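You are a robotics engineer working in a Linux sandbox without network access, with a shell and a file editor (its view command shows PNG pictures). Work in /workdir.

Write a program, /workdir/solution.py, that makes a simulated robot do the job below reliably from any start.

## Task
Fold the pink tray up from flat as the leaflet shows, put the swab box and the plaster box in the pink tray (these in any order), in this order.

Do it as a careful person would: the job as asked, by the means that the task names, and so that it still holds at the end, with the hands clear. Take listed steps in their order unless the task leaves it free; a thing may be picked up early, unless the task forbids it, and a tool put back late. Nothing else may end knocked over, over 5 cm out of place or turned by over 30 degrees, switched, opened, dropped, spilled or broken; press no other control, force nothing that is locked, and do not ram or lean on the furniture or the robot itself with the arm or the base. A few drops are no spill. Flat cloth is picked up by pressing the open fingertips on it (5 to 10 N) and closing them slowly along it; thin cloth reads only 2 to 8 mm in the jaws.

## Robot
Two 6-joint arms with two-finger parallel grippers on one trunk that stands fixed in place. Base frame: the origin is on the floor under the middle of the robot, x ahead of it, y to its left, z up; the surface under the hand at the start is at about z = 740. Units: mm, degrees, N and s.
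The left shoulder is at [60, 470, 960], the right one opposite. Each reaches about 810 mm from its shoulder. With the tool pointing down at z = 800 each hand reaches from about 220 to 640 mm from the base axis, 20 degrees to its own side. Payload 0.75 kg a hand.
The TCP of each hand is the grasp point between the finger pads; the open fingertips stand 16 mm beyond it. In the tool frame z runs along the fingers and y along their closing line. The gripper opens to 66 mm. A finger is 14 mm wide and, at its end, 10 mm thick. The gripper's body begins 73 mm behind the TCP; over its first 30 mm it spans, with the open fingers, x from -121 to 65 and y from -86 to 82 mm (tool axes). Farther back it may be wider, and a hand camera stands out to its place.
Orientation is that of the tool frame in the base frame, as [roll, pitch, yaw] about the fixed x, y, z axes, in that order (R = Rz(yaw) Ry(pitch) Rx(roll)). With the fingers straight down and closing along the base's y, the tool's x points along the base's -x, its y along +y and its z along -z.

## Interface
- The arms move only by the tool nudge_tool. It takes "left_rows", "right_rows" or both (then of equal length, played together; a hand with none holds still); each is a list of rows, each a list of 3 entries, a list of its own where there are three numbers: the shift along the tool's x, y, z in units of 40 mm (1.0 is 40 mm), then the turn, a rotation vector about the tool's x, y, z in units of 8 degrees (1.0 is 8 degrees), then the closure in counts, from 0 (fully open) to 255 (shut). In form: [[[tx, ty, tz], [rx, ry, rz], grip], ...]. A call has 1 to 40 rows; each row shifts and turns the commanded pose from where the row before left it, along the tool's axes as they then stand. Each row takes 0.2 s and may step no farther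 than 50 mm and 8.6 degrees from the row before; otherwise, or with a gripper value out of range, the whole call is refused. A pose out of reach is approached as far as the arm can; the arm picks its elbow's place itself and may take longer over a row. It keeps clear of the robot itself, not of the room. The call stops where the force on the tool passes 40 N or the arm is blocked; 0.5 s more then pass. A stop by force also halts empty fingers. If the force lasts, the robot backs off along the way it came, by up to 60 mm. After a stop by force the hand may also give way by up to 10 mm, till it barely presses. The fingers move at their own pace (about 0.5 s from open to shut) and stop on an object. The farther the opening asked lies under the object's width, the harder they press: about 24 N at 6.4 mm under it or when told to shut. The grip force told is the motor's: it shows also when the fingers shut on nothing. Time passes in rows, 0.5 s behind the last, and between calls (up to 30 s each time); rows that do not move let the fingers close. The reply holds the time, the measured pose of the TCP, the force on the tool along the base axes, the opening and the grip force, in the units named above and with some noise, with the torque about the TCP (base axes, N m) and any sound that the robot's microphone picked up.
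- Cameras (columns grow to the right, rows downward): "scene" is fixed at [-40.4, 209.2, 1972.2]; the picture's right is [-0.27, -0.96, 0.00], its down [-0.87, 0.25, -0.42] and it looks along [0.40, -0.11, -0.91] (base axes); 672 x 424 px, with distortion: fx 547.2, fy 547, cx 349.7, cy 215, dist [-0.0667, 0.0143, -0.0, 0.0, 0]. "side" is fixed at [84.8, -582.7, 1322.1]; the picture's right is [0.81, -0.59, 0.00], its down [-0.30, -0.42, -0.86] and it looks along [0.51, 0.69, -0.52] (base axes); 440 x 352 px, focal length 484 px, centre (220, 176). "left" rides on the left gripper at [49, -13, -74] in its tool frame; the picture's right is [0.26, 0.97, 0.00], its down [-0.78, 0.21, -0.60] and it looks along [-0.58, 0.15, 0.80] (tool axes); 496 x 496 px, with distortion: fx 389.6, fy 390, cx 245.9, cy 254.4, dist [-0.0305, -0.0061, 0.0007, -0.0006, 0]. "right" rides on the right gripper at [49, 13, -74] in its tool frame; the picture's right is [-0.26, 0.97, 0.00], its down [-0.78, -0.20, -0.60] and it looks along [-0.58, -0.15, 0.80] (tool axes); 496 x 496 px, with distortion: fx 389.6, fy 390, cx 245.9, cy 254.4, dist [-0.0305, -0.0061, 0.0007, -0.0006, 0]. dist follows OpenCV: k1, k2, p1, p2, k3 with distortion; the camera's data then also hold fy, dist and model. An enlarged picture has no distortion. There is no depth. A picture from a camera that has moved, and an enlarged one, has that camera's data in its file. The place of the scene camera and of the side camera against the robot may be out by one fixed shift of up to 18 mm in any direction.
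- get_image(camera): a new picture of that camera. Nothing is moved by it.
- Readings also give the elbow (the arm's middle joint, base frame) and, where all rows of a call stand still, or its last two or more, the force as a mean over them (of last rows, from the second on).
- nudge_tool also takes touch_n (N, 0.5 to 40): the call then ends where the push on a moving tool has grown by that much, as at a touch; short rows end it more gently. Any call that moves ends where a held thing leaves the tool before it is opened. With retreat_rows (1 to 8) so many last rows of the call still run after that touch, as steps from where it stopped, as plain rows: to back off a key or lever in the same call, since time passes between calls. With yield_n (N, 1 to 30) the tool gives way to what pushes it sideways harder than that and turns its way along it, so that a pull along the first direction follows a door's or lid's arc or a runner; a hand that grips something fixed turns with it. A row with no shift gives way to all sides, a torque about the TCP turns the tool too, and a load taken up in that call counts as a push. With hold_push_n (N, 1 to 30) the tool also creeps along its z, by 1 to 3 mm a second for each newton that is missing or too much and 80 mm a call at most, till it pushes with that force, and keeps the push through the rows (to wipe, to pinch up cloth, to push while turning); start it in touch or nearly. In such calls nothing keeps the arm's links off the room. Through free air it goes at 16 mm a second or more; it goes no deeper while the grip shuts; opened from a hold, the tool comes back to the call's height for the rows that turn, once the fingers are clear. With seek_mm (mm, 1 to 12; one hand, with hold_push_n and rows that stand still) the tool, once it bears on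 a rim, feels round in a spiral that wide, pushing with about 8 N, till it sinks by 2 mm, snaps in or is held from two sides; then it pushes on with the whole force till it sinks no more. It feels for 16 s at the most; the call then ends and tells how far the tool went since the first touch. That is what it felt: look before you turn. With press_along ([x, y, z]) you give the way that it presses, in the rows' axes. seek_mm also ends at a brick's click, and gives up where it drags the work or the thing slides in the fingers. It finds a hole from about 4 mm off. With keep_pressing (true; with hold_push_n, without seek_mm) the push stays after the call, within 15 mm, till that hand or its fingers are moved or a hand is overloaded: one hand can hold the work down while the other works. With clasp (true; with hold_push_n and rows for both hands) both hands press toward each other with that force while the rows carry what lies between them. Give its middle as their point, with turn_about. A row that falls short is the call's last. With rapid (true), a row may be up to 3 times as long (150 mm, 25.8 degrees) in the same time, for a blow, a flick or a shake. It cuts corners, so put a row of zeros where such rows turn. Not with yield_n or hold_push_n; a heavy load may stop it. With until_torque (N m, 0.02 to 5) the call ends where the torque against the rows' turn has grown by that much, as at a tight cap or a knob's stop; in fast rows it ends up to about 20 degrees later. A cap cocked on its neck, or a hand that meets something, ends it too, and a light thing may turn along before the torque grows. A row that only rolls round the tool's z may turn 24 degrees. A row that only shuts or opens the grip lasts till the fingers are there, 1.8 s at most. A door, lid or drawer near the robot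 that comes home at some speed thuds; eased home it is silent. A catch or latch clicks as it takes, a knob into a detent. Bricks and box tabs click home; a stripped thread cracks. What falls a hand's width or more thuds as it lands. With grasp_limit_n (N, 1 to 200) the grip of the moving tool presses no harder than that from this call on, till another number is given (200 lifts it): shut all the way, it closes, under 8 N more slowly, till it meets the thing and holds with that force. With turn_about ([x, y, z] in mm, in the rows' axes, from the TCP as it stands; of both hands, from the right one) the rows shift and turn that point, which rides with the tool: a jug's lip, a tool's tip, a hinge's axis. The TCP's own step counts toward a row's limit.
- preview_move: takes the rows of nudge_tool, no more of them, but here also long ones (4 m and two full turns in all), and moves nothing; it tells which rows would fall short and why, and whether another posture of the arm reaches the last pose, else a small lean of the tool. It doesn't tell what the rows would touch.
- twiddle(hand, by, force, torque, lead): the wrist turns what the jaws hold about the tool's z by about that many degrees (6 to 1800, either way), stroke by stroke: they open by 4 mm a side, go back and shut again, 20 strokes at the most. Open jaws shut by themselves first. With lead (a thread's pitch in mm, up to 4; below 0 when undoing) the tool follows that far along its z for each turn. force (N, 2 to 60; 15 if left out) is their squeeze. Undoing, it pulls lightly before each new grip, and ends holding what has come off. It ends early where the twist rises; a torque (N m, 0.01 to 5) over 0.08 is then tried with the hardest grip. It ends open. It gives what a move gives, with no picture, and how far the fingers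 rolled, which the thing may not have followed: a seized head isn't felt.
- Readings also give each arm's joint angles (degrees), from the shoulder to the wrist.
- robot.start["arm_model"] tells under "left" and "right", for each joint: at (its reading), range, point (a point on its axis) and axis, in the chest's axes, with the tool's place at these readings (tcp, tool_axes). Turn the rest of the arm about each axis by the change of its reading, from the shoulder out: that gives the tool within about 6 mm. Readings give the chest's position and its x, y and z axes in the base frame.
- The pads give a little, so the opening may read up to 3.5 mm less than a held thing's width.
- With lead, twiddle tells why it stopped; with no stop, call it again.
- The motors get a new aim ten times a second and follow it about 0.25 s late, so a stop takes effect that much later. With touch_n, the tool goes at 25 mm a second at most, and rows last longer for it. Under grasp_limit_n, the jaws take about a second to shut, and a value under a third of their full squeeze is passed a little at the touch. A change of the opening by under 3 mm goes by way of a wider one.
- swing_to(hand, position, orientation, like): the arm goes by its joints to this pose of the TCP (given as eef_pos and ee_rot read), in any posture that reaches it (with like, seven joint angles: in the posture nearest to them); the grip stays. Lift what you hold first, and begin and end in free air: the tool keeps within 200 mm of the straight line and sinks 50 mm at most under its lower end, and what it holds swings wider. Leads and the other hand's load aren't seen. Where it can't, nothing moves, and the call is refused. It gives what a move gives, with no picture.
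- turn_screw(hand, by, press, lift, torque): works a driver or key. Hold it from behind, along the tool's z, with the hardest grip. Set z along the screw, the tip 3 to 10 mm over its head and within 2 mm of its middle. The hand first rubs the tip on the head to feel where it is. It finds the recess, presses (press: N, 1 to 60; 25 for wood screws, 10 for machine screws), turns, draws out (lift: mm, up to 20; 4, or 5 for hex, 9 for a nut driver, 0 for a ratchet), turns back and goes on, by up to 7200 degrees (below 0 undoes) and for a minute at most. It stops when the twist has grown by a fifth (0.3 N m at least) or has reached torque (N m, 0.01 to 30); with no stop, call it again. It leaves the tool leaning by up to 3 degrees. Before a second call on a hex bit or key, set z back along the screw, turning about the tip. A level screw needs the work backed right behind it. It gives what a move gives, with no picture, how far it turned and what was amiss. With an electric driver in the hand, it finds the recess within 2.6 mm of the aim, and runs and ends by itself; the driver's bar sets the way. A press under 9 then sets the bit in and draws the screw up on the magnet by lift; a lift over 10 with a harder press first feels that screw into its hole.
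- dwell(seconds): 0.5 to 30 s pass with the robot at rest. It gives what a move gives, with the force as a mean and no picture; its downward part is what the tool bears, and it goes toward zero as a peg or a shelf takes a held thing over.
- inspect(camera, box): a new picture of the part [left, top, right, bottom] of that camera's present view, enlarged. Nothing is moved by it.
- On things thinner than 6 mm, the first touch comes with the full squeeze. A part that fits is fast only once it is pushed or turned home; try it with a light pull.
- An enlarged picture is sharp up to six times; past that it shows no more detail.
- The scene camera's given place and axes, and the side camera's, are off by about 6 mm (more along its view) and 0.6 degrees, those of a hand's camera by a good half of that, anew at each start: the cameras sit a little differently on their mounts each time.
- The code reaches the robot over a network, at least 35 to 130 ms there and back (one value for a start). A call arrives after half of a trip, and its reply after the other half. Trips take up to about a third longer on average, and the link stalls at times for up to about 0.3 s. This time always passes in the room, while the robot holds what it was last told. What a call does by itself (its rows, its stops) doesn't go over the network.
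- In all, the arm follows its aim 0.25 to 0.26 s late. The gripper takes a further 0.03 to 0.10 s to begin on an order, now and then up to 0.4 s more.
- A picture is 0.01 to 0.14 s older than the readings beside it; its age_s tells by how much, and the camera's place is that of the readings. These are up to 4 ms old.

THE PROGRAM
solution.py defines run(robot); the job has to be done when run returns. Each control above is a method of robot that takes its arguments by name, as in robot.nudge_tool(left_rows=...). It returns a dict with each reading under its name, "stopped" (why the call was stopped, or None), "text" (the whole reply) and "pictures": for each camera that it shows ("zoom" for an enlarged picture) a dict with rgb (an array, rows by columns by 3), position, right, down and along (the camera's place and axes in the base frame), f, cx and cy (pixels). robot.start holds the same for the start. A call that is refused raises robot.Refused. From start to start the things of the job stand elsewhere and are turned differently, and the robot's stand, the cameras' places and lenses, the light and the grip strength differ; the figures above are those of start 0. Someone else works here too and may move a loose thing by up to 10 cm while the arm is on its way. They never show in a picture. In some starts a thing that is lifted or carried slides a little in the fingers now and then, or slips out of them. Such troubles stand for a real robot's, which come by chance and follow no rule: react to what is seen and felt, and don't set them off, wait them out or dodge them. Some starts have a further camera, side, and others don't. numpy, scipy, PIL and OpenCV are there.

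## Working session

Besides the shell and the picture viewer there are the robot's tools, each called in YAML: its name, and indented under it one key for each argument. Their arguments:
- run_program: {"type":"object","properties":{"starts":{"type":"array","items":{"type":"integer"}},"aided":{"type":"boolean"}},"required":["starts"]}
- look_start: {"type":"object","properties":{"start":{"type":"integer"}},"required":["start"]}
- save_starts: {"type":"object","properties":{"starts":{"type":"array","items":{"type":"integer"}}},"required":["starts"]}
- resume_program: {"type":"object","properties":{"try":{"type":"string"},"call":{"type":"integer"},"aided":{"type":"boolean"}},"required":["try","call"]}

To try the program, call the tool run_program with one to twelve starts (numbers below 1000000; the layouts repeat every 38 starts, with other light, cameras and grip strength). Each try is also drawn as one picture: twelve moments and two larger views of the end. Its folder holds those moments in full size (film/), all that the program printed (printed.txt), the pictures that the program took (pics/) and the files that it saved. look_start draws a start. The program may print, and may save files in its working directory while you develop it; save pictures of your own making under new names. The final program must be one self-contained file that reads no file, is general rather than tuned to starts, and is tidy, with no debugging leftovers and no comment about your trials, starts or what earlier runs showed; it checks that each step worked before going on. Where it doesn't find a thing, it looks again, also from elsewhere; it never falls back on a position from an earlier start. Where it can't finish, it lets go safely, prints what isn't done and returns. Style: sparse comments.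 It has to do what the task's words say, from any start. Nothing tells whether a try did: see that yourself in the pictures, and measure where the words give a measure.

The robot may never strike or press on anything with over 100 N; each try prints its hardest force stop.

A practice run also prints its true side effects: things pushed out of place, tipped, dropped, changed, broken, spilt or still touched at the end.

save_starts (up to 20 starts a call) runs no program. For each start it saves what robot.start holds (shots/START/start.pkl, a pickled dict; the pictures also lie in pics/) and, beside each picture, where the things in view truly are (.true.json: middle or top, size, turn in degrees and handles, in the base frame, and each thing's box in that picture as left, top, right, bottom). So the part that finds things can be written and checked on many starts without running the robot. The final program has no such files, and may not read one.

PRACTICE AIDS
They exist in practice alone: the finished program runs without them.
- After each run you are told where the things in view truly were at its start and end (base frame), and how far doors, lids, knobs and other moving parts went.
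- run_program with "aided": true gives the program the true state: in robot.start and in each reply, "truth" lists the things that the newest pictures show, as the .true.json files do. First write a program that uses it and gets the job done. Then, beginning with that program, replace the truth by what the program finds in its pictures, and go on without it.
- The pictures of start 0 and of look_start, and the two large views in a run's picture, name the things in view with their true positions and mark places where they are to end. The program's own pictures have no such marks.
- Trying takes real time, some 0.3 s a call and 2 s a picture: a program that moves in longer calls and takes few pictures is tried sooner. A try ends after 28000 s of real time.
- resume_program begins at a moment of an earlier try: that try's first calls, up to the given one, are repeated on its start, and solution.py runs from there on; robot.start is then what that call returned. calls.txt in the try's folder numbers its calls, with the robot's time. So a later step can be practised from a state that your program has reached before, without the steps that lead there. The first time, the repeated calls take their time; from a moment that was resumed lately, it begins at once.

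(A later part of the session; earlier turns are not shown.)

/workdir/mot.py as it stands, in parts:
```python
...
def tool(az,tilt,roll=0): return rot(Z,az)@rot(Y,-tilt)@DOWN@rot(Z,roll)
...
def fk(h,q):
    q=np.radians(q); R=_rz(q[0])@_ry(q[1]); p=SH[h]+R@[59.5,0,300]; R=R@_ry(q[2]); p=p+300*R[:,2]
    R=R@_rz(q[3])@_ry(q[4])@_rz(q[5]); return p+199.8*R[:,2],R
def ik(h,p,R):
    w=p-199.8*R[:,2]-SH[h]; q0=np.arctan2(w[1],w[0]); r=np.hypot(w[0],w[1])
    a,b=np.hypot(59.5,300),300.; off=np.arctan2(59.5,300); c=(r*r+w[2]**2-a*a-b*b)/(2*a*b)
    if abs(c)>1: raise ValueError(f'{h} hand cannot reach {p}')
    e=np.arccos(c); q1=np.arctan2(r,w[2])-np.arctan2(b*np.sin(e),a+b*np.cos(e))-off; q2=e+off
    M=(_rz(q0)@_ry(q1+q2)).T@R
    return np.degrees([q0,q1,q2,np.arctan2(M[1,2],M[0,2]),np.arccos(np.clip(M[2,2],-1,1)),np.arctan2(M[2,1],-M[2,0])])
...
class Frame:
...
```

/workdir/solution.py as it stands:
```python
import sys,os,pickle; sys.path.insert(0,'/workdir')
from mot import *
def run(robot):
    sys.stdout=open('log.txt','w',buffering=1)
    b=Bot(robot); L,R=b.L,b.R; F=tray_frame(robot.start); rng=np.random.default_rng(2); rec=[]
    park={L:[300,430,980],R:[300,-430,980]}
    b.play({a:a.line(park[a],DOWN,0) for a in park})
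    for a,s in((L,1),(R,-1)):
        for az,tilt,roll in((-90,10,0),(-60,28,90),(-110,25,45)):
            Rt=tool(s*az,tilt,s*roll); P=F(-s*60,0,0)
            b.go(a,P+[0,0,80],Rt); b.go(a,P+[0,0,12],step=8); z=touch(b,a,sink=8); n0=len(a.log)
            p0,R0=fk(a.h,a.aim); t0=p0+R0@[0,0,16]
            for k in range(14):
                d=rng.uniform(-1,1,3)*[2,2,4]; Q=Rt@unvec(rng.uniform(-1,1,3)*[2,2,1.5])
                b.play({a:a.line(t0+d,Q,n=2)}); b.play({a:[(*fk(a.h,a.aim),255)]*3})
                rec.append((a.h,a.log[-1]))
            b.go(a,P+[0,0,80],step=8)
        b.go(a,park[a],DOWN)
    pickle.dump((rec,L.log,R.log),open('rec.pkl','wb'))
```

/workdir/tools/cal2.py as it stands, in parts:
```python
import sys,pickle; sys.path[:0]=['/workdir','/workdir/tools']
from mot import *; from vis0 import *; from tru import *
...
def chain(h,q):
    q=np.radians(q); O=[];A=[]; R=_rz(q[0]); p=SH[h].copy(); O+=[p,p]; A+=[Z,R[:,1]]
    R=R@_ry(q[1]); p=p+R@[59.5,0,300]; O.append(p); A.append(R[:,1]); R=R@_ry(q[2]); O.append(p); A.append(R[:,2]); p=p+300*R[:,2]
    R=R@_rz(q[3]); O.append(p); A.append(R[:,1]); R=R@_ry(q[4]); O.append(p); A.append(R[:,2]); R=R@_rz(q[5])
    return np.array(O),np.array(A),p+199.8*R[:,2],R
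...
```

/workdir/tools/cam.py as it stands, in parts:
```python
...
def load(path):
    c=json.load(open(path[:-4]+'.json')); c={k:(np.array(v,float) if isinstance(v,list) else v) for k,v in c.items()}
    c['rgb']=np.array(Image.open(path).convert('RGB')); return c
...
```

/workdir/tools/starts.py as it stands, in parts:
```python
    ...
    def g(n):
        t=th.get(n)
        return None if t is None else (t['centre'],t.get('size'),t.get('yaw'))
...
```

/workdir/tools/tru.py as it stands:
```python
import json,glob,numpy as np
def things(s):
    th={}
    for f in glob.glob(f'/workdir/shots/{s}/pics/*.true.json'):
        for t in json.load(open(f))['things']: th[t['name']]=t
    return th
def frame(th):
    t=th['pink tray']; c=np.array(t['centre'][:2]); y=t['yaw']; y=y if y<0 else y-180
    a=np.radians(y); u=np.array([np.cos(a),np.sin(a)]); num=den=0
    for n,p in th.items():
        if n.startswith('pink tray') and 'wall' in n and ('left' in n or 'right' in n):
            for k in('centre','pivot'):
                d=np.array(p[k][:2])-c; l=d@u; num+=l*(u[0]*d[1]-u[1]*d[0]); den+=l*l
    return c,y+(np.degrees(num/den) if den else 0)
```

run_program:
  starts: [26]
  aided: true

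```text
start 26: the program crashed; ended at 179 s after 144 calls; force stops 0; side effects: st tray is still touched; picture: runs/014_start26/film.png
truly, at the start (base frame, mm): pink tray middle [366.0, 109.0, 741.0], turned -53.0 degrees; swab box middle [545.0, 125.0, 758.0], turned -59.0 degrees; pink tray inside top [370.0, 111.0, 742.0], turned -53.0 degrees; plaster box middle [507.0, -159.0, 758.0], turned -20.0 degrees; sale burst middle [479.0, 425.0, 812.0], turned -90.0 degrees; pink tray left back ear middle [364.0, 250.0, 741.0], turned to 0.0 degrees (shut 90.0, open 0.0); pink tray back wall middle [434.0, 160.0, 741.0], turned to -0.0 degrees (shut 90.0, open 0.0); pink tray right front ear middle [369.0, -33.0, 741.0], turned to 0.0 degrees (shut 90.0, open 0.0); pink tray left outer wall middle [298.0, 200.0, 741.0], turned to 0.0 degrees (shut 90.0, open 0.0); pink tray left wall top middle [282.0, 221.0, 741.0], turned to 0.0 degrees (shut 90.0, open 0.0); pink tray left inner wall middle [267.0, 241.0, 741.0], turned to 0.0 degrees (shut 90.0, open 0.0); pink tray right wall top middle [451.0, -3.0, 741.0], turned to 0.0 degrees (shut 90.0, open 0.0); pink tray right inner wall middle [466.0, -24.0, 741.0], turned to 0.0 degrees (shut 90.0, open 0.0); pink tray right outer wall middle [435.0, 17.0, 741.0], turned to 0.0 degrees (shut 90.0, open 0.0); pink tray front wall middle [299.0, 58.0, 741.0], turned to 0.0 degrees (shut 90.0, open 0.0); figure two tile middle [286.0, 453.0, 776.0], turned -90.0 degrees
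truly, at the end (base frame, mm): pink tray middle [375.0, 109.0, 741.0], turned -53.0 degrees; swab box middle [550.0, 128.0, 758.0], turned -59.0 degrees; pink tray inside top [378.0, 112.0, 742.0], turned -53.0 degrees; plaster box middle [507.0, -159.0, 758.0], turned -20.0 degrees; pink tray right outer wall middle [443.0, 18.0, 741.0], turned to 0.1 degrees (shut 90.0, open 0.0); pink tray right wall top middle [459.0, -3.0, 741.0], turned to -0.0 degrees (shut 90.0, open 0.0); pink tray front wall middle [307.0, 58.0, 741.0], turned to 0.2 degrees (shut 90.0, open 0.0); pink tray right front ear middle [377.0, -33.0, 741.0], turned to 0.3 degrees (shut 90.0, open 0.0); pink tray back wall middle [442.0, 160.0, 741.0], turned to 0.2 degrees (shut 90.0, open 0.0); pink tray right back ear middle [510.0, 67.0, 741.0], turned to 0.2 degrees (shut 90.0, open 0.0); pink tray right inner wall middle [474.0, -23.0, 741.0], turned to -0.0 degrees (shut 90.0, open 0.0); pink tray left outer wall middle [306.0, 201.0, 741.0], turned to 0.0 degrees (shut 90.0, open 0.0); pink tray left front ear middle [239.0, 151.0, 741.0], turned to 0.1 degrees (shut 90.0, open 0.0); pink tray left back ear middle [372.0, 251.0, 741.0], turned to 0.1 degrees (shut 90.0, open 0.0); pink tray left wall top middle [290.0, 221.0, 741.0], turned to 0.0 degrees (shut 90.0, open 0.0); pink tray left inner wall middle [275.0, 242.0, 741.0], turned to 0.0 degrees (shut 90.0, open 0.0)
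truly, parts that move: pink tray left back ear turns from 90 (shut) to 0 (open) degrees: 0 at the start, 0 to 0.1 on the way, 0.1 at the end; pink tray back wall turns from 90 (shut) to 0 (open) degrees: -0 at the start, -0 to 0.3 on the way, 0.2 at the end; pink tray right front ear turns from 90 (shut) to 0 (open) degrees: 0 at the start, 0 to 0.3 on the way, 0.3 at the end; pink tray left outer wall turns from 90 (shut) to 0 (open) degrees: 0 at the start, 0 to 0.1 on the way, 0 at the end; pink tray left wall top turns from 90 (shut) to 0 (open) degrees: 0 at the start, 0 to 0 on the way, 0 at the end; pink tray left inner wall turns from 90 (shut) to 0 (open) degrees: 0 at the start, 0 to 0 on the way, 0 at the end; pink tray right wall top turns from 90 (shut) to 0 (open) degrees: 0 at the start, 0 to 0 on the way, -0 at the end; pink tray right inner wall turns from 90 (shut) to 0 (open) degrees: 0 at the start, 0 to 0 on the way, -0 at the end
Traceback (most recent call last):
  File "solution.py", line 15, in run
    b.play({a:a.line(t0+d,Q,n=2)}); b.play({a:[(*fk(a.h,a.aim),255)]*3})
    ~~~~~~^^^^^^^^^^^^^^^^^^^^^^^^
  File "/workdir/mot.py", line 60, in play
    s.last=s.r.nudge_tool(**{a.h+'_rows':a.rows((w+[w[-1]]*(n-len(w)))[i:i+40]) for a,w in ways.items()},**kw)
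                                         ~~~~~~^^^^^^^^^^^^^^^^^^^^^^^^^^^^^^^^
  File "/workdir/mot.py", line 42, in rows
    q=ik(s.h,p,R); s.lean=np.clip(s.lean+(q-s.aim)/.1,-1,1); s.aim=q; c=q+s.bias+s.play*s.lean
  File "/workdir/mot.py", line 20, in ik
    if abs(c)>1: raise ValueError(f'{h} hand cannot reach {p}')
                 ^^^^^^^^^^^^^^^^^^^^^^^^^^^^^^^^^^^^^^^^^^^^^^
ValueError: right hand cannot reach [402.   58.1 744.7]
```

```bash
cd /workdir; cat > tools/stiff.py <<'E'
import sys,pickle,glob; sys.path[:0]=['/workdir','/workdir/tools']
from cal2 import *
def jac(h,q):
    O,A,p,R=chain(h,q); return np.vstack([np.cross(A,(p-O)/1000).T,A.T])
import matplotlib; matplotlib.use('Agg'); import matplotlib.pyplot as plt
rec,LL,RL=pickle.load(open(sorted(glob.glob('runs/*/rec.pkl'))[-1],'rb'))
fig,ax=plt.subplots(2,6,figsize=(18,6))
for i,(h,log) in enumerate((('left',LL),('right',RL))):
    E=np.array([np.r_[q-c,jac(h,q).T@np.r_[F,T]] for c,q,dq,lean,F,T in log])
    for j in range(6):
        k=np.polyfit(E[:,6+j],E[:,j],1); print(h,j,'K %.1f Nm/rad'%(57.3/k[0]),'deg/Nm %.3f'%k[0],'const %.2f'%k[1],'rms %.3f'%np.std(np.polyval(k,E[:,6+j])-E[:,j]))
        ax[i,j].plot(E[:,6+j],E[:,j],'.')
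plt.tight_layout(); plt.savefig('view/a.png',dpi=70)
E
python tools/stiff.py; cat runs/014*/log.txt | head
```

```text
TEXT left hand out of reach, approached as far as the arm can: row 9 (row 9: joint 6 at its end (1 is at the shoulder); short by 5.0 mm and 1.0 degrees) None
TEXT left hand out of reach, approached as far as the arm can: row 2 (row 2: joint 6 at its end (1 is at the shoulder); short by 4.0 mm and 1.0 degrees) None
TEXT left hand out of reach, approached as far as the arm can: row 2 (row 2: joint 6 at its end (1 is at the shoulder); short by 4.0 mm and 1.0 degrees) None
TEXT left hand out of reach, approached as far as the arm can: row 2 (row 2: joint 6 at its end (1 is at the shoulder); short by 4.0 mm and 3.0 degrees) None
TEXT right hand out of reach, approached as far as the arm can: row 2 (row 2: joint 2 at its end (1 is at the shoulder); short by 3.0 mm and 0.0 degrees) None
TEXT right hand out of reach, approached as far as the arm can: row 1 (row 1: joint 2 at its end (1 is at the shoulder); short by 6.0 mm and 1.0 degrees) NoneTraceback (most recent call last):
  File "/workdir/tools/stiff.py", line 5, in <module>
    import matplotlib; matplotlib.use('Agg'); import matplotlib.pyplot as plt
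    ^^^^^^^^^^^^^^^^^
ModuleNotFoundError: No module named 'matplotlib'
```

```bash
cd /workdir; sed -i 's/((-90,10,0),(-60,28,90),(-110,25,45))/((-70,15,0),(-60,28,-80),(-100,25,-45))/; s/P=F(-s\*60,0,0)/P=F(-s*80,-30,0)/' solution.py
sed -i '/matplotlib/d; /plt\./d; /ax\[/d' tools/stiff.py; python - <<'E'
from mot import *
F=Frame([388,-63],-84)
for h,s in(('left',1),('right',-1)):
    for az,tilt,roll in((-70,15,0),(-60,28,-80),(-100,25,-45)):
        Rt=tool(s*az,tilt,s*roll); print(ik(h,F(-s*80,-30,16),Rt))
E
```

```text
[-56.3  44.5  83.1  -5.7  37.9  17.8]
[-57.1  40.5  95.9  -5.   15.7 -72.6]
[-50.8  44.7  85.7 -32.   37.1  27.9]
[ 43.7  32.2 108.7  15.   26.3 -39.1]
[ 43.1  30.  119.1  63.7   8.8   1.6]
[ 36.9  34.3 108.   43.1  33.5 -53.7]
```

```bash
cd /workdir; sed -i 's/((-70,15,0),(-60,28,-80),(-100,25,-45))/((-70,12,0),(-100,22,-45))/; s/P=F(-s\*80,-30,0)/P=F(-s*60,-20,0)/' solution.py
```

```text
(no output)
```

run_program:
  starts: [9]

```text
start 9: the program crashed; ended at 0 s after 0 calls; force stops 0; side effects: none; picture: runs/015_start9/film.png
truly, at the start (base frame, mm): pink tray middle [388.0, -63.0, 741.0], turned -84.0 degrees; swab box middle [555.0, 19.0, 758.0], turned -125.0 degrees; pink tray inside top [392.0, -63.0, 742.0], turned -84.0 degrees; plaster box middle [556.0, -103.0, 758.0], turned -127.0 degrees; sale burst middle [480.0, 225.0, 812.0], turned -90.0 degrees; pink tray right outer wall middle [400.0, -177.0, 741.0], turned to 0.0 degrees (shut 90.0, open 0.0); pink tray right wall top middle [403.0, -203.0, 741.0], turned to 0.0 degrees (shut 90.0, open 0.0); pink tray right inner wall middle [405.0, -228.0, 741.0], turned to 0.0 degrees (shut 90.0, open 0.0); pink tray right front ear middle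 [317.0, -187.0, 741.0], turned to 0.0 degrees (shut 90.0, open 0.0); pink tray left inner wall middle [370.0, 101.0, 741.0], turned to 0.0 degrees (shut 90.0, open 0.0); pink tray left wall top middle [373.0, 76.0, 741.0], turned to 0.0 degrees (shut 90.0, open 0.0); pink tray right back ear middle [482.0, -169.0, 741.0], turned to 0.0 degrees (shut 90.0, open 0.0); pink tray left outer wall middle [375.0, 51.0, 741.0], turned to 0.0 degrees (shut 90.0, open 0.0); pink tray left front ear middle [293.0, 42.0, 741.0], turned to 0.0 degrees (shut 90.0, open 0.0); figure two tile middle [287.0, 252.0, 776.0], turned -90.0 degrees; pink tray front wall middle [303.0, -72.0, 741.0], turned to 0.0 degrees (shut 90.0, open 0.0)
truly, at the end (base frame, mm): pink tray middle [388.0, -63.0, 741.0], turned -84.0 degrees; swab box middle [555.0, 19.0, 758.0], turned -125.0 degrees; pink tray inside top [392.0, -63.0, 742.0], turned -84.0 degrees; plaster box middle [556.0, -103.0, 758.0], turned -127.0 degrees; sale burst middle [480.0, 225.0, 812.0], turned -90.0 degrees; pink tray right outer wall middle [400.0, -177.0, 741.0], turned to 0.0 degrees (shut 90.0, open 0.0); pink tray right wall top middle [403.0, -203.0, 741.0], turned to 0.0 degrees (shut 90.0, open 0.0); pink tray right inner wall middle [405.0, -228.0, 741.0], turned to 0.0 degrees (shut 90.0, open 0.0); pink tray right front ear middle [317.0, -187.0, 741.0], turned to 0.0 degrees (shut 90.0, open 0.0); pink tray left inner wall middle [370.0, 101.0, 741.0], turned to 0.0 degrees (shut 90.0, open 0.0); pink tray left wall top middle [373.0, 76.0, 741.0], turned to 0.0 degrees (shut 90.0, open 0.0); pink tray right back ear middle [482.0, -169.0, 741.0], turned to 0.0 degrees (shut 90.0, open 0.0); pink tray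 left outer wall middle [375.0, 51.0, 741.0], turned to 0.0 degrees (shut 90.0, open 0.0); pink tray left front ear middle [293.0, 42.0, 741.0], turned to 0.0 degrees (shut 90.0, open 0.0); figure two tile middle [287.0, 252.0, 776.0], turned -90.0 degrees; pink tray front wall middle [303.0, -72.0, 741.0], turned to 0.0 degrees (shut 90.0, open 0.0)
truly, parts that move: pink tray right outer wall turns from 90 (shut) to 0 (open) degrees: 0 at the start, 0 to 0 on the way, 0 at the end; pink tray right wall top turns from 90 (shut) to 0 (open) degrees: 0 at the start, 0 to 0 on the way, 0 at the end; pink tray right inner wall turns from 90 (shut) to 0 (open) degrees: 0 at the start, 0 to 0 on the way, 0 at the end; pink tray right front ear turns from 90 (shut) to 0 (open) degrees: 0 at the start, 0 to 0 on the way, 0 at the end; pink tray left inner wall turns from 90 (shut) to 0 (open) degrees: 0 at the start, 0 to 0 on the way, 0 at the end; pink tray left wall top turns from 90 (shut) to 0 (open) degrees: 0 at the start, 0 to 0 on the way, 0 at the end; pink tray right back ear turns from 90 (shut) to 0 (open) degrees: 0 at the start, 0 to 0 on the way, 0 at the end; pink tray left outer wall turns from 90 (shut) to 0 (open) degrees: 0 at the start, 0 to 0 on the way, 0 at the end
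Traceback (most recent call last):
  File "solution.py", line 5, in run
    b=Bot(robot); L,R=b.L,b.R; F=tray_frame(robot.start); rng=np.random.default_rng(2); rec=[]
                                 ~~~~~~~~~~^^^^^^^^^^^^^
  File "/workdir/mot.py", line 82, in tray_frame
    t=truth(r)['tray']; y=t['yaw']
      ~~~~~~~~^^^^^^^^
KeyError: 'tray'
```

run_program:
  starts: [9]
  aided: true

```text
start 9: the program ran to its end; ended at 193 s after 157 calls; force stops 0; side effects: none; picture: runs/016_start9/film.png
truly, at the start (base frame, mm): pink tray middle [388.0, -63.0, 741.0], turned -84.0 degrees; swab box middle [555.0, 19.0, 758.0], turned -125.0 degrees; pink tray inside top [392.0, -63.0, 742.0], turned -84.0 degrees; plaster box middle [556.0, -103.0, 758.0], turned -127.0 degrees; sale burst middle [480.0, 225.0, 812.0], turned -90.0 degrees; pink tray right outer wall middle [400.0, -177.0, 741.0], turned to 0.0 degrees (shut 90.0, open 0.0); pink tray right wall top middle [403.0, -203.0, 741.0], turned to 0.0 degrees (shut 90.0, open 0.0); pink tray right inner wall middle [405.0, -228.0, 741.0], turned to 0.0 degrees (shut 90.0, open 0.0); pink tray right front ear middle [317.0, -187.0, 741.0], turned to 0.0 degrees (shut 90.0, open 0.0); pink tray left inner wall middle [370.0, 101.0, 741.0], turned to 0.0 degrees (shut 90.0, open 0.0); pink tray left wall top middle [373.0, 76.0, 741.0], turned to 0.0 degrees (shut 90.0, open 0.0); pink tray right back ear middle [482.0, -169.0, 741.0], turned to 0.0 degrees (shut 90.0, open 0.0); pink tray left outer wall middle [375.0, 51.0, 741.0], turned to 0.0 degrees (shut 90.0, open 0.0); pink tray left front ear middle [293.0, 42.0, 741.0], turned to 0.0 degrees (shut 90.0, open 0.0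); figure two tile middle [287.0, 252.0, 776.0], turned -90.0 degrees; pink tray front wall middle [303.0, -72.0, 741.0], turned to 0.0 degrees (shut 90.0, open 0.0)
truly, at the end (base frame, mm): pink tray middle [403.0, -62.0, 741.0], turned -84.0 degrees; swab box middle [555.0, 19.0, 758.0], turned -125.0 degrees; pink tray inside top [407.0, -61.0, 742.0], turned -84.0 degrees; plaster box middle [566.0, -101.0, 758.0], turned -132.0 degrees; figure zero tile middle [287.0, 387.0, 776.0], turned -90.0 degrees; figure seven tile middle [287.0, 319.0, 776.0], turned -90.0 degrees; figure rail middle [392.0, 420.0, 759.0], turned -88.0 degrees; black travel pack middle [427.0, -520.0, 776.0], turned 94.0 degrees; figure two tile middle [287.0, 252.0, 776.0], turned -90.0 degrees; yellow lane ticket middle [287.0, -602.0, 766.0], turned -90.0 degrees; sale burst middle [480.0, 225.0, 812.0], turned -90.0 degrees; yellow travel pack middle [422.0, -635.0, 776.0], turned -85.0 degrees; sign foot middle [507.0, 420.0, 754.0], turned -90.0 degrees; white travel pack middle [532.0, -520.0, 776.0], turned -87.0 degrees; black lane ticket middle [287.0, -678.0, 766.0], turned -90.0 degrees; pink tray right inner wall middle [420.0, -226.0, 741.0], turned to -0.0 degrees (shut 90.0, open 0.0)
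truly, parts that move: pink tray right outer wall turns from 90 (shut) to 0 (open) degrees: 0 at the start, 0 to 0.2 on the way, 0.1 at the end; pink tray right wall top turns from 90 (shut) to 0 (open) degrees: 0 at the start, 0 to 0 on the way, -0 at the end; pink tray right inner wall turns from 90 (shut) to 0 (open) degrees: 0 at the start, 0 to 0 on the way, -0 at the end; pink tray right front ear turns from 90 (shut) to 0 (open) degrees: 0 at the start, 0 to 0.2 on the way, 0.2 at the end; pink tray left inner wall turns from 90 (shut) to 0 (open) degrees: 0 at the start, 0 to 0 on the way, 0 at the end; pink tray left wall top turns from 90 (shut) to 0 (open) degrees: 0 at the start, 0 to 0 on the way, 0 at the end; pink tray right back ear turns from 90 (shut) to 0 (open) degrees: 0 at the start, 0 to 0 on the way, 0 at the end; pink tray left outer wall turns from 90 (shut) to 0 (open) degrees: 0 at the start, 0 to 0.4 on the way, 0.1 at the end
```

```bash
cd /workdir; python tools/stiff.py; cat runs/016*/log.txt | head -5
```

```text
left 0 K 392.8 Nm/rad deg/Nm 0.146 const -0.04 rms 0.154
left 1 K 272.3 Nm/rad deg/Nm 0.210 const 0.05 rms 0.941
left 2 K 196.9 Nm/rad deg/Nm 0.291 const 0.04 rms 0.260
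left 3 K 70.5 Nm/rad deg/Nm 0.813 const 0.04 rms 0.328
left 4 K -968.3 Nm/rad deg/Nm -0.059 const 0.23 rms 0.452
left 5 K -131.4 Nm/rad deg/Nm -0.436 const -0.11 rms 0.300
right 0 K 222.5 Nm/rad deg/Nm 0.257 const 0.09 rms 0.187
right 1 K 193.5 Nm/rad deg/Nm 0.296 const 0.29 rms 0.678
right 2 K 188.3 Nm/rad deg/Nm 0.304 const 0.06 rms 0.253
right 3 K 93.9 Nm/rad deg/Nm 0.610 const -0.20 rms 0.410
right 4 K 530.5 Nm/rad deg/Nm 0.108 const 0.15 rms 0.369
right 5 K -45.9 Nm/rad deg/Nm -1.249 const 0.23 rms 0.463
```

```bash
cd /workdir; cat > /tmp/a.py <<'E'
import sys,pickle,glob; sys.path[:0]=['/workdir','/workdir/tools']
from cal2 import *
def jac(h,q):
    O,A,p,R=chain(h,q); return np.vstack([np.cross(A,(p-O)/1000).T,A.T])
rec,LL,RL=pickle.load(open(sorted(glob.glob('runs/*/rec.pkl'))[-1],'rb'))
for c,q,dq,lean,F,T in RL[:32]:
    print('e',(q-c).round(2),'tau',(jac('right',q).T@np.r_[F,T]).round(2),'F',F,'dp',(fk('right',q)[0]-fk('right',c)[0]).round(1))
E
python /tmp/a.py
```

```text
e [-0.36  0.67 -0.32  0.56  0.13 -0.41] tau [ 0.07 -0.05 -1.29  0.04 -0.7   0.02] F [3.8 1.  1.2] dp [ 1.4  0.6 -1.2]
e [-0.18 -0.97  0.71 -0.46  0.2   0.5 ] tau [ 0.08  0.13  1.22 -0.05  0.82 -0.  ] F [-2.6 -2.6  1. ] dp [-0.5 -4.   4.1]
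e [-0.17 -0.65 -0.46 -0.01  0.2  -0.25] tau [-0.23 -1.32 -1.29  0.03 -0.4   0.03] F [1.7 1.2 2.2] dp [4.4 2.6 7.1]
e [-0.15 -0.76 -0.44 -0.25  0.34 -0.13] tau [-0.51 -0.95 -0.84 -0.07 -0.25  0.  ] F [1.6 0.1 1.7] dp [4.4 2.2 7.8]
e [-0.05 -0.75 -0.36 -0.52  0.28  0.18] tau [-0.15 -0.47 -0.3  -0.02  0.   -0.  ] F [0.5 0.  1.1] dp [3.9 2.1 7.3]
e [-0.05 -0.62 -0.38 -0.54  0.4   0.2 ] tau [ 0.4  -0.53 -0.17  0.1   0.13  0.01] F [-0.7  0.5  1.5] dp [3.3 1.6 6.2]
e [-0.05 -0.91 -0.25 -0.55  0.39  0.22] tau [ 0.07 -1.54 -0.52  0.01  0.12 -0.02] F [-0.6 -0.5  3.9] dp [3.5 1.7 8. ]
e [-0.03 -1.2  -0.17 -0.69  0.52  0.38] tau [ 0.21 -3.14 -0.76  0.06  0.4  -0.04] F [-2.  -1.7  8.3] dp [3.5 1.7 9.9]
e [-0.02 -1.51 -0.13 -0.78  0.86  0.5 ] tau [-0.22 -4.46 -0.27 -0.05  0.99 -0.02] F [-3.9 -5.1 12.9] dp [ 3.2  1.5 12. ]
e [-0.05 -1.84 -0.   -0.55  0.91  0.31] tau [-0.47 -7.97 -0.95 -0.1   1.4  -0.03] F [-6.  -8.2 22.2] dp [ 3.1  1.8 14.2]
e [ 0.41 -1.85 -0.72 -0.25  0.89  0.19] tau [ 0.58 -5.43 -0.83  0.18  0.89 -0.  ] F [-5.1 -3.8 14.8] dp [ 3.9  8.6 17.3]
e [ 0.35 -1.84 -0.69  0.02  0.82 -0.01] tau [ 0.82 -7.16 -2.26  0.31  0.48 -0.01] F [-4.3 -2.2 17.8] dp [ 4.   8.6 17.2]
e [ 0.09  0.57  0.13  0.3  -0.2  -0.44] tau [ 0.39 -0.71 -0.46  0.15 -0.18  0.03] F [-0.6  0.7  1.2] dp [-2.4 -0.7 -5.1]
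e [ 0.08  0.55  0.07  0.13  0.06 -0.4 ] tau [0.35 0.71 0.58 0.1  0.12 0.05] F [-1.2  0.  -1.4] dp [-2.5 -1.2 -4.9]
e [ 0.06 -1.99 -0.68 -0.38  0.49  0.22] tau [-0.25 -7.58 -2.72  0.09  0.2  -0.02] F [-2.2 -3.3 18.3] dp [ 7.3  7.5 18.6]
e [ 0.06 -2.01 -0.59 -0.27  0.32  0.2 ] tau [-0.57 -8.29 -2.68  0.02  0.36 -0.04] F [-2.6 -4.8 20.4] dp [ 7.3  7.5 18.5]
e [-0.27  0.5   0.42  0.53 -0.2  -0.55] tau [-0.45  1.42  1.6  -0.12  0.53  0.01] F [-1.3 -2.8 -2. ] dp [-1.8 -3.7 -5.7]
e [-0.25  0.47  0.36  0.39 -0.16 -0.49] tau [ 0.54  1.47  1.74  0.06  0.66 -0.02] F [-3.  -1.6 -1.9] dp [-1.5 -3.5 -5.3]
e [ 0.2   0.16 -0.76 -0.73  0.53  0.4 ] tau [-0.1  -3.82 -2.22  0.02 -0.35 -0.06] F [0.9 0.4 8.2] dp [1.6 2.6 1.4]
e [ 0.19  0.13 -0.67 -0.65  0.38  0.41] tau [ 0.37 -3.62 -2.22  0.08 -0.38 -0.08] F [0.4 1.3 7.6] dp [1.6 2.6 1.4]
e [ 0.06  0.26  0.63  0.03 -0.48 -0.11] tau [-0.01  0.93  1.29 -0.12  0.48 -0.02] F [-1.8 -2.  -1. ] dp [-2.9 -2.5 -4.5]
e [ 0.05  0.23  0.61  0.09 -0.52 -0.07] tau [-0.17  0.81  1.2  -0.16  0.43 -0.03] F [-1.5 -2.2 -0.8] dp [-2.6 -2.2 -4.1]
e [-0.48 -1.92 -0.66  0.62  0.72 -0.54] tau [-0.5  -8.7  -2.95  0.09  0.37  0.06] F [-2.6 -4.3 21.4] dp [ 8.5  5.2 17.9]
e [-0.47 -1.91 -0.68  0.61  0.73 -0.52] tau [-0.58 -8.95 -3.16  0.06  0.3   0.06] F [-2.3 -4.2 21.8] dp [ 8.5  5.3 17.9]
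e [ 0.36  0.69 -0.63 -0.78  0.61  1.02] tau [ 0.02 -2.22 -1.66  0.06 -0.38 -0.01] F [1.2 1.3 4.3] dp [-1.4  1.2 -3.5]
e [ 0.34  0.65 -0.55 -0.66  0.49  0.89] tau [ 0.84 -1.5  -1.45  0.16 -0.37 -0.05] F [0.4 2.9 2.5] dp [-1.4  1.2 -3.4]
e [ 0.11 -2.04  0.53 -0.51 -0.17  0.47] tau [ 0.13 -5.66 -0.15  0.02  1.23 -0.03] F [-6.4 -6.6 16.1] dp [ 3.   2.7 14.4]
e [ 0.06 -2.    0.48 -0.24 -0.18  0.19] tau [ 0.02 -5.18  0.03 -0.04  1.19 -0.03] F [-6.1 -6.6 14.9] dp [ 3.2  3.  14.4]
e [-0.15  0.98  0.45 -0.05 -0.17  0.04] tau [-0.07  0.9   0.74 -0.    0.14  0.05] F [-0.7 -0.8 -1.7] dp [-3.2 -5.2 -9.9]
e [-0.1   0.93  0.44 -0.2  -0.17  0.12] tau [ 0.03  0.76  0.77 -0.04  0.19 -0.01] F [-1.  -1.  -1.3] dp [-3.2 -5.  -9.5]
e [ 0.16  0.37 -0.92 -0.53  0.28  0.27] tau [ 0.05 -2.73 -2.78  0.11 -0.93 -0.03] F [3.  3.3 4.1] dp [2.5 3.4 0.6]
e [ 0.15  0.34 -0.83 -0.37  0.14  0.12] tau [ 0.42 -2.63 -3.17  0.27 -1.16  0.01] F [3.3 4.9 3.2] dp [2.4 3.4 0.6]
```

```bash
cd /workdir; cat > /tmp/a.py <<'E'
import sys,pickle,glob; sys.path[:0]=['/workdir','/workdir/tools']
from cal2 import *
def jac(h,q):
    O,A,p,R=chain(h,q); return np.vstack([np.cross(A,(p-O)/1000).T,A.T])
rec,LL,RL=pickle.load(open(sorted(glob.glob('runs/*/rec.pkl'))[-1],'rb'))
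for h,log in(('left',LL),('right',RL)):
    C=np.array([l[0] for l in log]); Qm=np.array([l[1] for l in log]); T=np.array([jac(h,l[1]).T@np.r_[l[4],l[5]] for l in log])
    for j in range(6):
        best=[]
        for p in np.arange(0,1.3,.02):
            s=C[0,j]; ce=[]
            for c in C[:,j]: s=np.clip(s,c-p,c+p); ce.append(s)
            e=(Qm[:,j]-ce)[2:]; M=np.c_[T[2:,j],np.ones(len(e))]; k=np.linalg.lstsq(M,e,rcond=None)[0]; best.append((np.std(M@k-e),p,*k))
        b=min(best); print(h,j,'rms %.3f play %.2f deg/Nm %.3f const %.2f'%b,'K %.0f'%(57.3/b[2]),'tau sd %.2f'%T[:,j].std())
E
python /tmp/a.py
```

```text
left 0 rms 0.119 play 0.08 deg/Nm 0.144 const -0.04 K 398 tau sd 0.54
left 1 rms 0.252 play 1.06 deg/Nm 0.127 const 0.19 K 452 tau sd 2.10
left 2 rms 0.236 play 0.20 deg/Nm 0.188 const -0.11 K 305 tau sd 1.49
left 3 rms 0.238 play 0.22 deg/Nm 0.654 const 0.00 K 88 tau sd 0.18
left 4 rms 0.258 play 0.40 deg/Nm 0.136 const 0.13 K 422 tau sd 0.87
left 5 rms 0.234 play 0.20 deg/Nm 1.360 const -0.05 K 42 tau sd 0.04
right 0 rms 0.125 play 0.16 deg/Nm 0.131 const 0.07 K 437 tau sd 0.43
right 1 rms 0.273 play 0.82 deg/Nm 0.132 const -0.07 K 433 tau sd 2.86
right 2 rms 0.196 play 0.22 deg/Nm 0.199 const -0.05 K 288 tau sd 1.38
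right 3 rms 0.282 play 0.30 deg/Nm 0.478 const -0.14 K 120 tau sd 0.18
right 4 rms 0.188 play 0.34 deg/Nm 0.263 const 0.06 K 218 tau sd 0.73
right 5 rms 0.347 play 0.32 deg/Nm 1.354 const 0.17 K 42 tau sd 0.04
```

```bash
cd /workdir; cat tools/starts.py | head -30; python - <<'E'
import sys; sys.path.insert(0,'tools')
from tru import *
for s in range(38):
    th=things(s); c,y=frame(th); g=lambda n:(tuple(int(v) for v in th[n]['centre'][:2]) if n in th else None)
    print(s,c.astype(int),int(y),'swab',g('swab box'),int(th['swab box']['yaw'])%180,'pl',g('plaster box'),int(th['plaster box']['yaw'])%180,'burst',g('sale burst'),'tile',g('figure two tile'))
E
```

```text
import json,pickle,glob,numpy as np
for s in range(38):
    d=pickle.load(open(f'shots/{s}/start.pkl','rb'))
    th={}
    for f in glob.glob(f'shots/{s}/pics/*.true.json'):
        for t in json.load(open(f))['things']: th[t['name']]=t
    def g(n):
        t=th.get(n)
        return None if t is None else (t['centre'],t.get('size'),t.get('yaw'))
    print(s,list(d['pictures']), g('pink tray'),g('swab box'),g('plaster box'), d['chest position'], [n for n in th if not n.startswith('pink tray') and n not in('swab box','plaster box')])
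0 [391  92] -112 swab (544, 10) 144 pl (542, -135) 156 burst (479, 375) tile (286, 403)
1 [359  70] -70 swab (532, 4) 171 pl (559, -166) 4 burst (480, 325) tile (287, 352)
2 [371  73] -121 swab (528, -28) 172 pl (536, -208) 167 burst (480, 325) tile None
3 [364 -29] -121 swab (549, 246) 117 pl (580, 50) 173 burst None tile None
4 [392 139] -85 swab (551, 132) 107 pl (499, -157) 115 burst (480, 425) tile None
5 [ 388 -109] -84 swab (585, 66) 173 pl (600, -97) 159 burst None tile None
6 [328  20] -117 swab (537, 87) 114 pl (531, -84) 91 burst (480, 325) tile (287, 352)
7 [ 367 -144] -100 swab (546, 101) 156 pl (548, -116) 123 burst (480, 325) tile None
8 [354  76] -80 swab (545, 64) 47 pl (553, -143) 126 burst (480, 325) tile (287, 352)
9 [388 -63] -83 swab (555, 19) 55 pl (556, -103) 53 burst (480, 225) tile (287, 252)
10 [391 129] -95 swab (550, 213) 10 pl (544, 72) 67 burst None tile None
11 [367 128] -88 swab (558, 120) 128 pl (545, -33) 4 burst (480, 525) tile (287, 552)
12 [389  95] -87 swab (557, -110) 163 pl (548, 32) 38 burst (480, 425) tile None
13 [369  39] -67 swab (544, 183) 70 pl (522, -125) 20 burst (480, 425) tile None
14 [383  65] -102 swab (555, -41) 99 pl (546, -174) 124 burst (479, 325) tile (286, 353)
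15 [ 367 -139] -103 swab (483, 199) 82 pl (552, -85) 159 burst None tile None
16 [396  -9] -79 swab (585, 146) 137 pl (600, -189) 159 burst None tile None
17 [338  67] -93 swab (541, 120) 159 pl (519, -92) 113 burst None tile None
18 [386 134] -70 swab (544, 174) 145 pl (548, -107) 131 burst (479, 425) tile (286, 453)
19 [335  64] -91 swab (539, 120) 18 pl (538, -89) 111 burst (480, 425) tile None
20 [408 102] -80 swab (543, 122) 175 pl (526, -83) 62 burst (480, 425) tile None
21 [314  29] -95 swab (542, -38) 85 pl (554, -221) 5 burst (480, 325) tile None
22 [457   3] -102 swab (582, 194) 154 pl (567, -179) 167 burst (530, 375) tile (337, 402)
23 [406 127] -85 swab (553, 203) 94 pl (551, 88) 175 burst (479, 525) tile None
24 [382  10] -109 swab (553, 126) 99 pl (550, -156) 138 burst None tile None
25 [353  67] -121 swab (557, 129) 161 pl (488, -118) 83 burst (479, 425) tile None
26 [366 109] -53 swab (545, 125) 121 pl (507, -159) 160 burst (479, 425) tile (286, 453)
27 [382  91] -82 swab (536, 254) 89 pl (570, 6) 177 burst (480, 425) tile None
28 [417 -59] -58 swab (613, 89) 9 pl (599, -103) 59 burst None tile None
29 [401 109] -109 swab (558, 20) 168 pl (517, 282) 0 burst (480, 425) tile (287, 452)
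30 [363  93] -66 swab (560, 295) 131 pl (458, -156) 21 burst (480, 425) tile (287, 452)
31 [437  82] -96 swab (598, 88) 51 pl (597, -104) 86 burst (530, 475) tile (337, 502)
32 [401 155] -116 swab (551, 65) 0 pl (506, -156) 109 burst (480, 425) tile (287, 452)
33 [403 104] -97 swab (553, 305) 175 pl (484, -65) 4 burst None tile None
34 [354 -38] -107 swab (515, 249) 131 pl (562, 6) 167 burst (480, 425) tile None
35 [347  49] -86 swab (551, 192) 157 pl (548, -106) 54 burst (480, 425) tile None
36 [333 180] -109 swab (553, 210) 123 pl (549, -45) 109 burst (479, 475) tile (286, 503)
37 [401 144] -86 swab (501, 333) 54 pl (513, -16) 3 burst (480, 525) tile (287, 552)
```

```bash
cd /workdir
cat > core.py <<'E'
import cv2
import numpy as np
from scipy import ndimage
from scipy.spatial.transform import Rotation

TABLE = 740.
X, Y, Z = np.eye(3)
TIP = np.array([0, 0, 16.])


class Trouble(Exception):
    """The job cannot go on."""


def turn(degrees):
    return Rotation.from_rotvec(np.radians(degrees)).as_matrix()


def turn_of(matrix):
    return np.degrees(Rotation.from_matrix(matrix).as_rotvec())


def sin(degrees):
    return np.sin(np.radians(degrees))


def cos(degrees):
    return np.cos(np.radians(degrees))


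def about_y(a):
    return np.array([[cos(a), 0, sin(a)], [0, 1, 0], [-sin(a), 0, cos(a)]])


def about_z(a):
    return np.array([[cos(a), -sin(a), 0], [sin(a), cos(a), 0], [0, 0, 1]])


class Frame:
    """A place on the table: x, y and yaw."""

    def __init__(self, x, y, yaw):
        self.pose = np.array([x, y, yaw], float)
        self.origin = np.array([x, y, TABLE])
        self.axes = about_z(yaw)

    def __call__(self, *point):
        return self.origin + self.axes @ np.array(point, float)

    def local(self, points):
        return (points - self.origin) @ self.axes

    def tool(self, heading, lean_u=0, lean_v=0):
        """Fingers down, camera side toward heading, wrist leaning by so many degrees."""
        return self.axes @ turn([-lean_v, lean_u, 0]) @ about_z(heading) @ np.diag([1., -1, -1])


# ---------------------------------------------------------------- arms

UPPER_ARM, FOREARM, HAND = np.array([59.5, 0, 300]), 300., 199.8
LOWEST = np.array([-170, -100, 16, -150, 6, -171])
HIGHEST = np.array([170, 67, 172, 150, 122, 171])
GIVE = np.degrees(1 / np.array([400, 440, 300, 100, 250, 42]))
PLAY = np.array([.12, .9, .2, .25, .35, .25])
DRAG = np.array([.03, .13, .22, .08, .05, .03])


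def chain(q):
    """Joint places and axes, TCP and tool axes, all from the shoulder."""
    waist = about_z(q[0])
    upper = waist @ about_y(q[1])
    fore = upper @ about_y(q[2])
    rolled = fore @ about_z(q[3])
    tool = rolled @ about_y(q[4]) @ about_z(q[5])
    elbow = upper @ UPPER_ARM
    wrist = elbow + FOREARM * fore[:, 2]
    places = np.array([0 * Z, 0 * Z, elbow, elbow, wrist, wrist])
    axes = np.array([Z, waist[:, 1], waist[:, 1], fore[:, 2], rolled[:, 1], tool[:, 2]])
    return places, axes, wrist + HAND * tool[:, 2], tool


def joints_for(tcp, tool):
    wrist = tcp - HAND * tool[:, 2]
    upper = np.linalg.norm(UPPER_ARM)
    bend = (wrist @ wrist - upper ** 2 - FOREARM ** 2) / (2 * upper * FOREARM)
    bend = np.degrees(np.arccos(np.clip(bend, -1, 1)))
    waist, slope, inner, crank = np.degrees(np.arctan2(
        [wrist[1], np.hypot(*wrist[:2]), FOREARM * sin(bend), UPPER_ARM[0]],
        [wrist[0], wrist[2], upper + FOREARM * cos(bend), UPPER_ARM[2]]))
    m = (about_z(waist) @ about_y(slope - inner + bend)).T @ tool
    hand = np.arctan2([m[1, 2], np.hypot(m[0, 2], m[1, 2]), m[2, 1]], [m[0, 2], m[2, 2], -m[2, 0]])
    return np.r_[waist, slope - inner - crank, bend + crank, np.degrees(hand)]


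def torques(q, force, torque=np.zeros(3)):
    places, axes, tcp, _ = chain(q)
    return np.cross(axes, tcp - places) @ force / 1000 + axes @ torque


def weight_torques(q):
    places, axes, _, tool = chain(q)
    masses = ((8, places[2] / 2, 1), (7.5, (places[2] + places[4]) / 2, 2), (10, places[4] + 110 * tool[:, 2], 4))
    arms = sum(n * (np.arange(6) <= last)[:, None] * (middle - places) for n, middle, last in masses)
    return (axes * np.cross(arms, -Z)).sum(1) / 1000


class Arm:
    """Plans in true coordinates and offsets joint errors, play and softness in its commands."""

    def __init__(self, name, reply):
        self.name = name
        self.side = -1 if name == 'left' else 1
        self.shoulder = np.array(reply['chest position']) + [60, -470 * self.side, 0]
        self.errors = np.zeros(22)
        self.play, self.slack, self.plan = PLAY.copy(), np.zeros(6), []
        self.read(reply)
        self.command, self.loaded, self.aim = self.q.copy(), self.q.copy(), self.q.copy()
        self.opening, self.push = self.width, np.zeros(3)

    def read(self, reply):
        get = lambda key: np.array(reply[f'{self.name}_{key}'], float)
        self.read_pose = get('eef_pos'), Rotation.from_euler('xyz', get('ee_rot'), degrees=True).as_matrix()
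        self.q = joints_for(self.read_pose[0] - self.shoulder, self.read_pose[1])
        self.force, self.torque, self.width = get('contact_force'), get('ft_torque'), float(get('width'))

    def pose(self, q=None, errors=None):
        q = self.q if q is None else q
        e = self.errors if errors is None else errors
        tcp, tool = chain(q + e[:6] + e[6:12] * weight_torques(q))[2:]
        return self.shoulder + e[12:15] + tcp, tool

    def point(self, at=TIP, q=None):
        tcp, tool = self.pose(q)
        return tcp + tool @ at

    def solve(self, point, tool, at=TIP):
        e = self.errors
        q = joints_for(point - tool @ at - self.shoulder - e[12:15], tool)
        return q - e[:6] - e[6:12] * weight_torques(q)

    def reaches(self, q, margin=0):
        return bool((q > LOWEST + margin).all() and (q < HIGHEST - margin).all())

    def add(self, q, opening=None, push=None):
        if not self.reaches(q):
            raise Trouble(f'the {self.name} hand cannot reach its work {q.round()}')
        self.aim = q
        self.opening = self.opening if opening is None else opening
        self.push = self.push if push is None else np.array(push, float)
        self.plan.append((q, self.opening, self.push))

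    def line(self, point=None, tool=None, at=TIP, opening=None, push=None, step=20, rows=1):
        start, before, opened, pushed = self.point(at, self.aim), self.pose(self.aim)[1], self.opening, self.push
        shift = 0 * start if point is None else point - start
        spin = 0 * start if tool is None else turn_of(before.T @ tool)
        more = 0 * start if push is None else push - pushed
        rows = int(np.ceil(max(rows, np.linalg.norm(shift) / step, np.linalg.norm(spin) / 5, np.linalg.norm(more) / 4)))
        for k in np.arange(1, rows + 1) / rows:
            self.add(self.solve(start + k * shift, before @ turn(k * spin), at),
                     None if opening is None else opened + k * (opening - opened), pushed + k * more)

    def swing(self, point, tool, at=TIP, opening=None):
        start, end = self.aim, self.solve(point, tool, at)
        change = np.abs(end - start)
        rows = int(np.ceil(max(1, np.linalg.norm(point - self.point(at, start)) / 28, change[:3].max() / 4, change.max() / 6)))
        for k in np.arange(1, rows + 1) / rows:
            self.add(start + k * (end - start), opening, (0, 0, 0))

    def wait(self, rows):
        for _ in range(rows):
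            self.add(self.aim)

    def row(self, q, opening, push):
        loaded = q + GIVE * torques(q, push)
        self.slack = np.clip(self.slack + (loaded - self.loaded) / .1, -1, 1)
        self.loaded = loaded
        command = loaded + (self.play + DRAG) * self.slack
        place, axes = chain(self.command)[2:]
        while True:
            tcp, tool = chain(command)[2:]
            shift, spin = (tcp - place) @ axes / 40, turn_of(axes.T @ tool) / 8
            if np.linalg.norm(shift) < 1.2 and np.linalg.norm(spin) < 1.05:
                break
            command = command + .1 * (self.command - command)
        self.command = command
        return [shift.tolist(), spin.tolist(), int(np.clip(round(255 * (1 - opening / 66)), 0, 255))]

    def learn(self, cut_short):
        bent = GIVE * torques(self.q, self.force, self.torque)
        if cut_short:
            self.command, self.slack, self.push = self.q - bent, np.zeros(6), np.zeros(3)
            self.aim, self.loaded = self.q.copy(), self.command.copy()
            return
        miss = (self.q - bent - self.command + self.play * self.slack) / (1 + (bent / .4) ** 2)
        self.command = self.command + .3 * miss
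        self.play = np.clip(self.play - .1 * miss * self.slack, 0, 1.5)


class Body:
    def __init__(self, robot):
        self.robot = robot
        self.left, self.right = self.arms = Arm('left', robot.start), Arm('right', robot.start)

    def take(self, reply):
        self.reply = reply
        for arm in self.arms:
            arm.read(reply)
        return reply

    def move(self, **options):
        """Plays both arms' plans together."""
        busy = [arm for arm in self.arms if arm.plan]
        length = max((len(arm.plan) for arm in busy), default=0)
        plans = {arm: arm.plan + arm.plan[-1:] * (length - len(arm.plan)) for arm in busy}
        for arm in busy:
            arm.plan = []
        for first in range(0, length, 40):
            rows = {f'{arm.name}_rows': [arm.row(*step) for step in plans[arm][first:first + 40]] for arm in busy}
            reply = self.take(self.robot.nudge_tool(**rows, **options))
            cut_short = reply['stopped'] or ('out of reach' in reply['text'] and 'out of reach')
            for arm in busy:
                arm.learn(cut_short)
            if cut_short:
                raise Trouble(f'a move was cut short ({cut_short})')
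E
python - <<'E'
import pickle
from core import *
np.set_printoptions(precision=2,suppress=True,linewidth=170)
w=[]
for s in range(38):
    d=pickle.load(open(f'shots/{s}/start.pkl','rb'))
    for n in('left','right'):
        a=Arm(n,d); j=np.array(d[n+'_joint angles']); 
        p,R=a.pose(); w.append(np.r_[p-a.read_pose[0],np.abs(np.abs(a.q[[0,4,5]])-np.abs(j[[0,5,6]])),d['chest position']])
w=np.array(w); print(w.min(0),w.max(0))
print([k for k in d]); print(d['chest axes']); print(a.q,j, a.read_pose[0])
E
```

```text
[ -0.   -0.   -0.    0.    0.    0.   -0.1  -0.2 959.8] [  0.     0.     0.     0.09   0.18   0.19   0.2    0.3  960.2 ]
['stopped', 'text', 'time', 'left_eef_pos', 'left_ee_rot', 'left_contact_force', 'left_ft_torque', 'left_width', 'left_grasp_force', 'left_joint angles', 'left_elbow', 'right_eef_pos', 'right_ee_rot', 'right_contact_force', 'right_ft_torque', 'right_width', 'right_grasp_force', 'right_joint angles', 'right_elbow', 'chest position', 'chest axes', 'pictures', 'arm_model']
[[1.0, 0.0, 0.0], [0.0, 1.0, 0.0], [0.0, 0.0, 1.0]]
[-24.16   6.55 107.11  -0.1   68.49 -24.21] [-24.2   6.6   0.  107.1  -0.1  68.5 -24.2] [ 388.9 -618.1  931.3]
```

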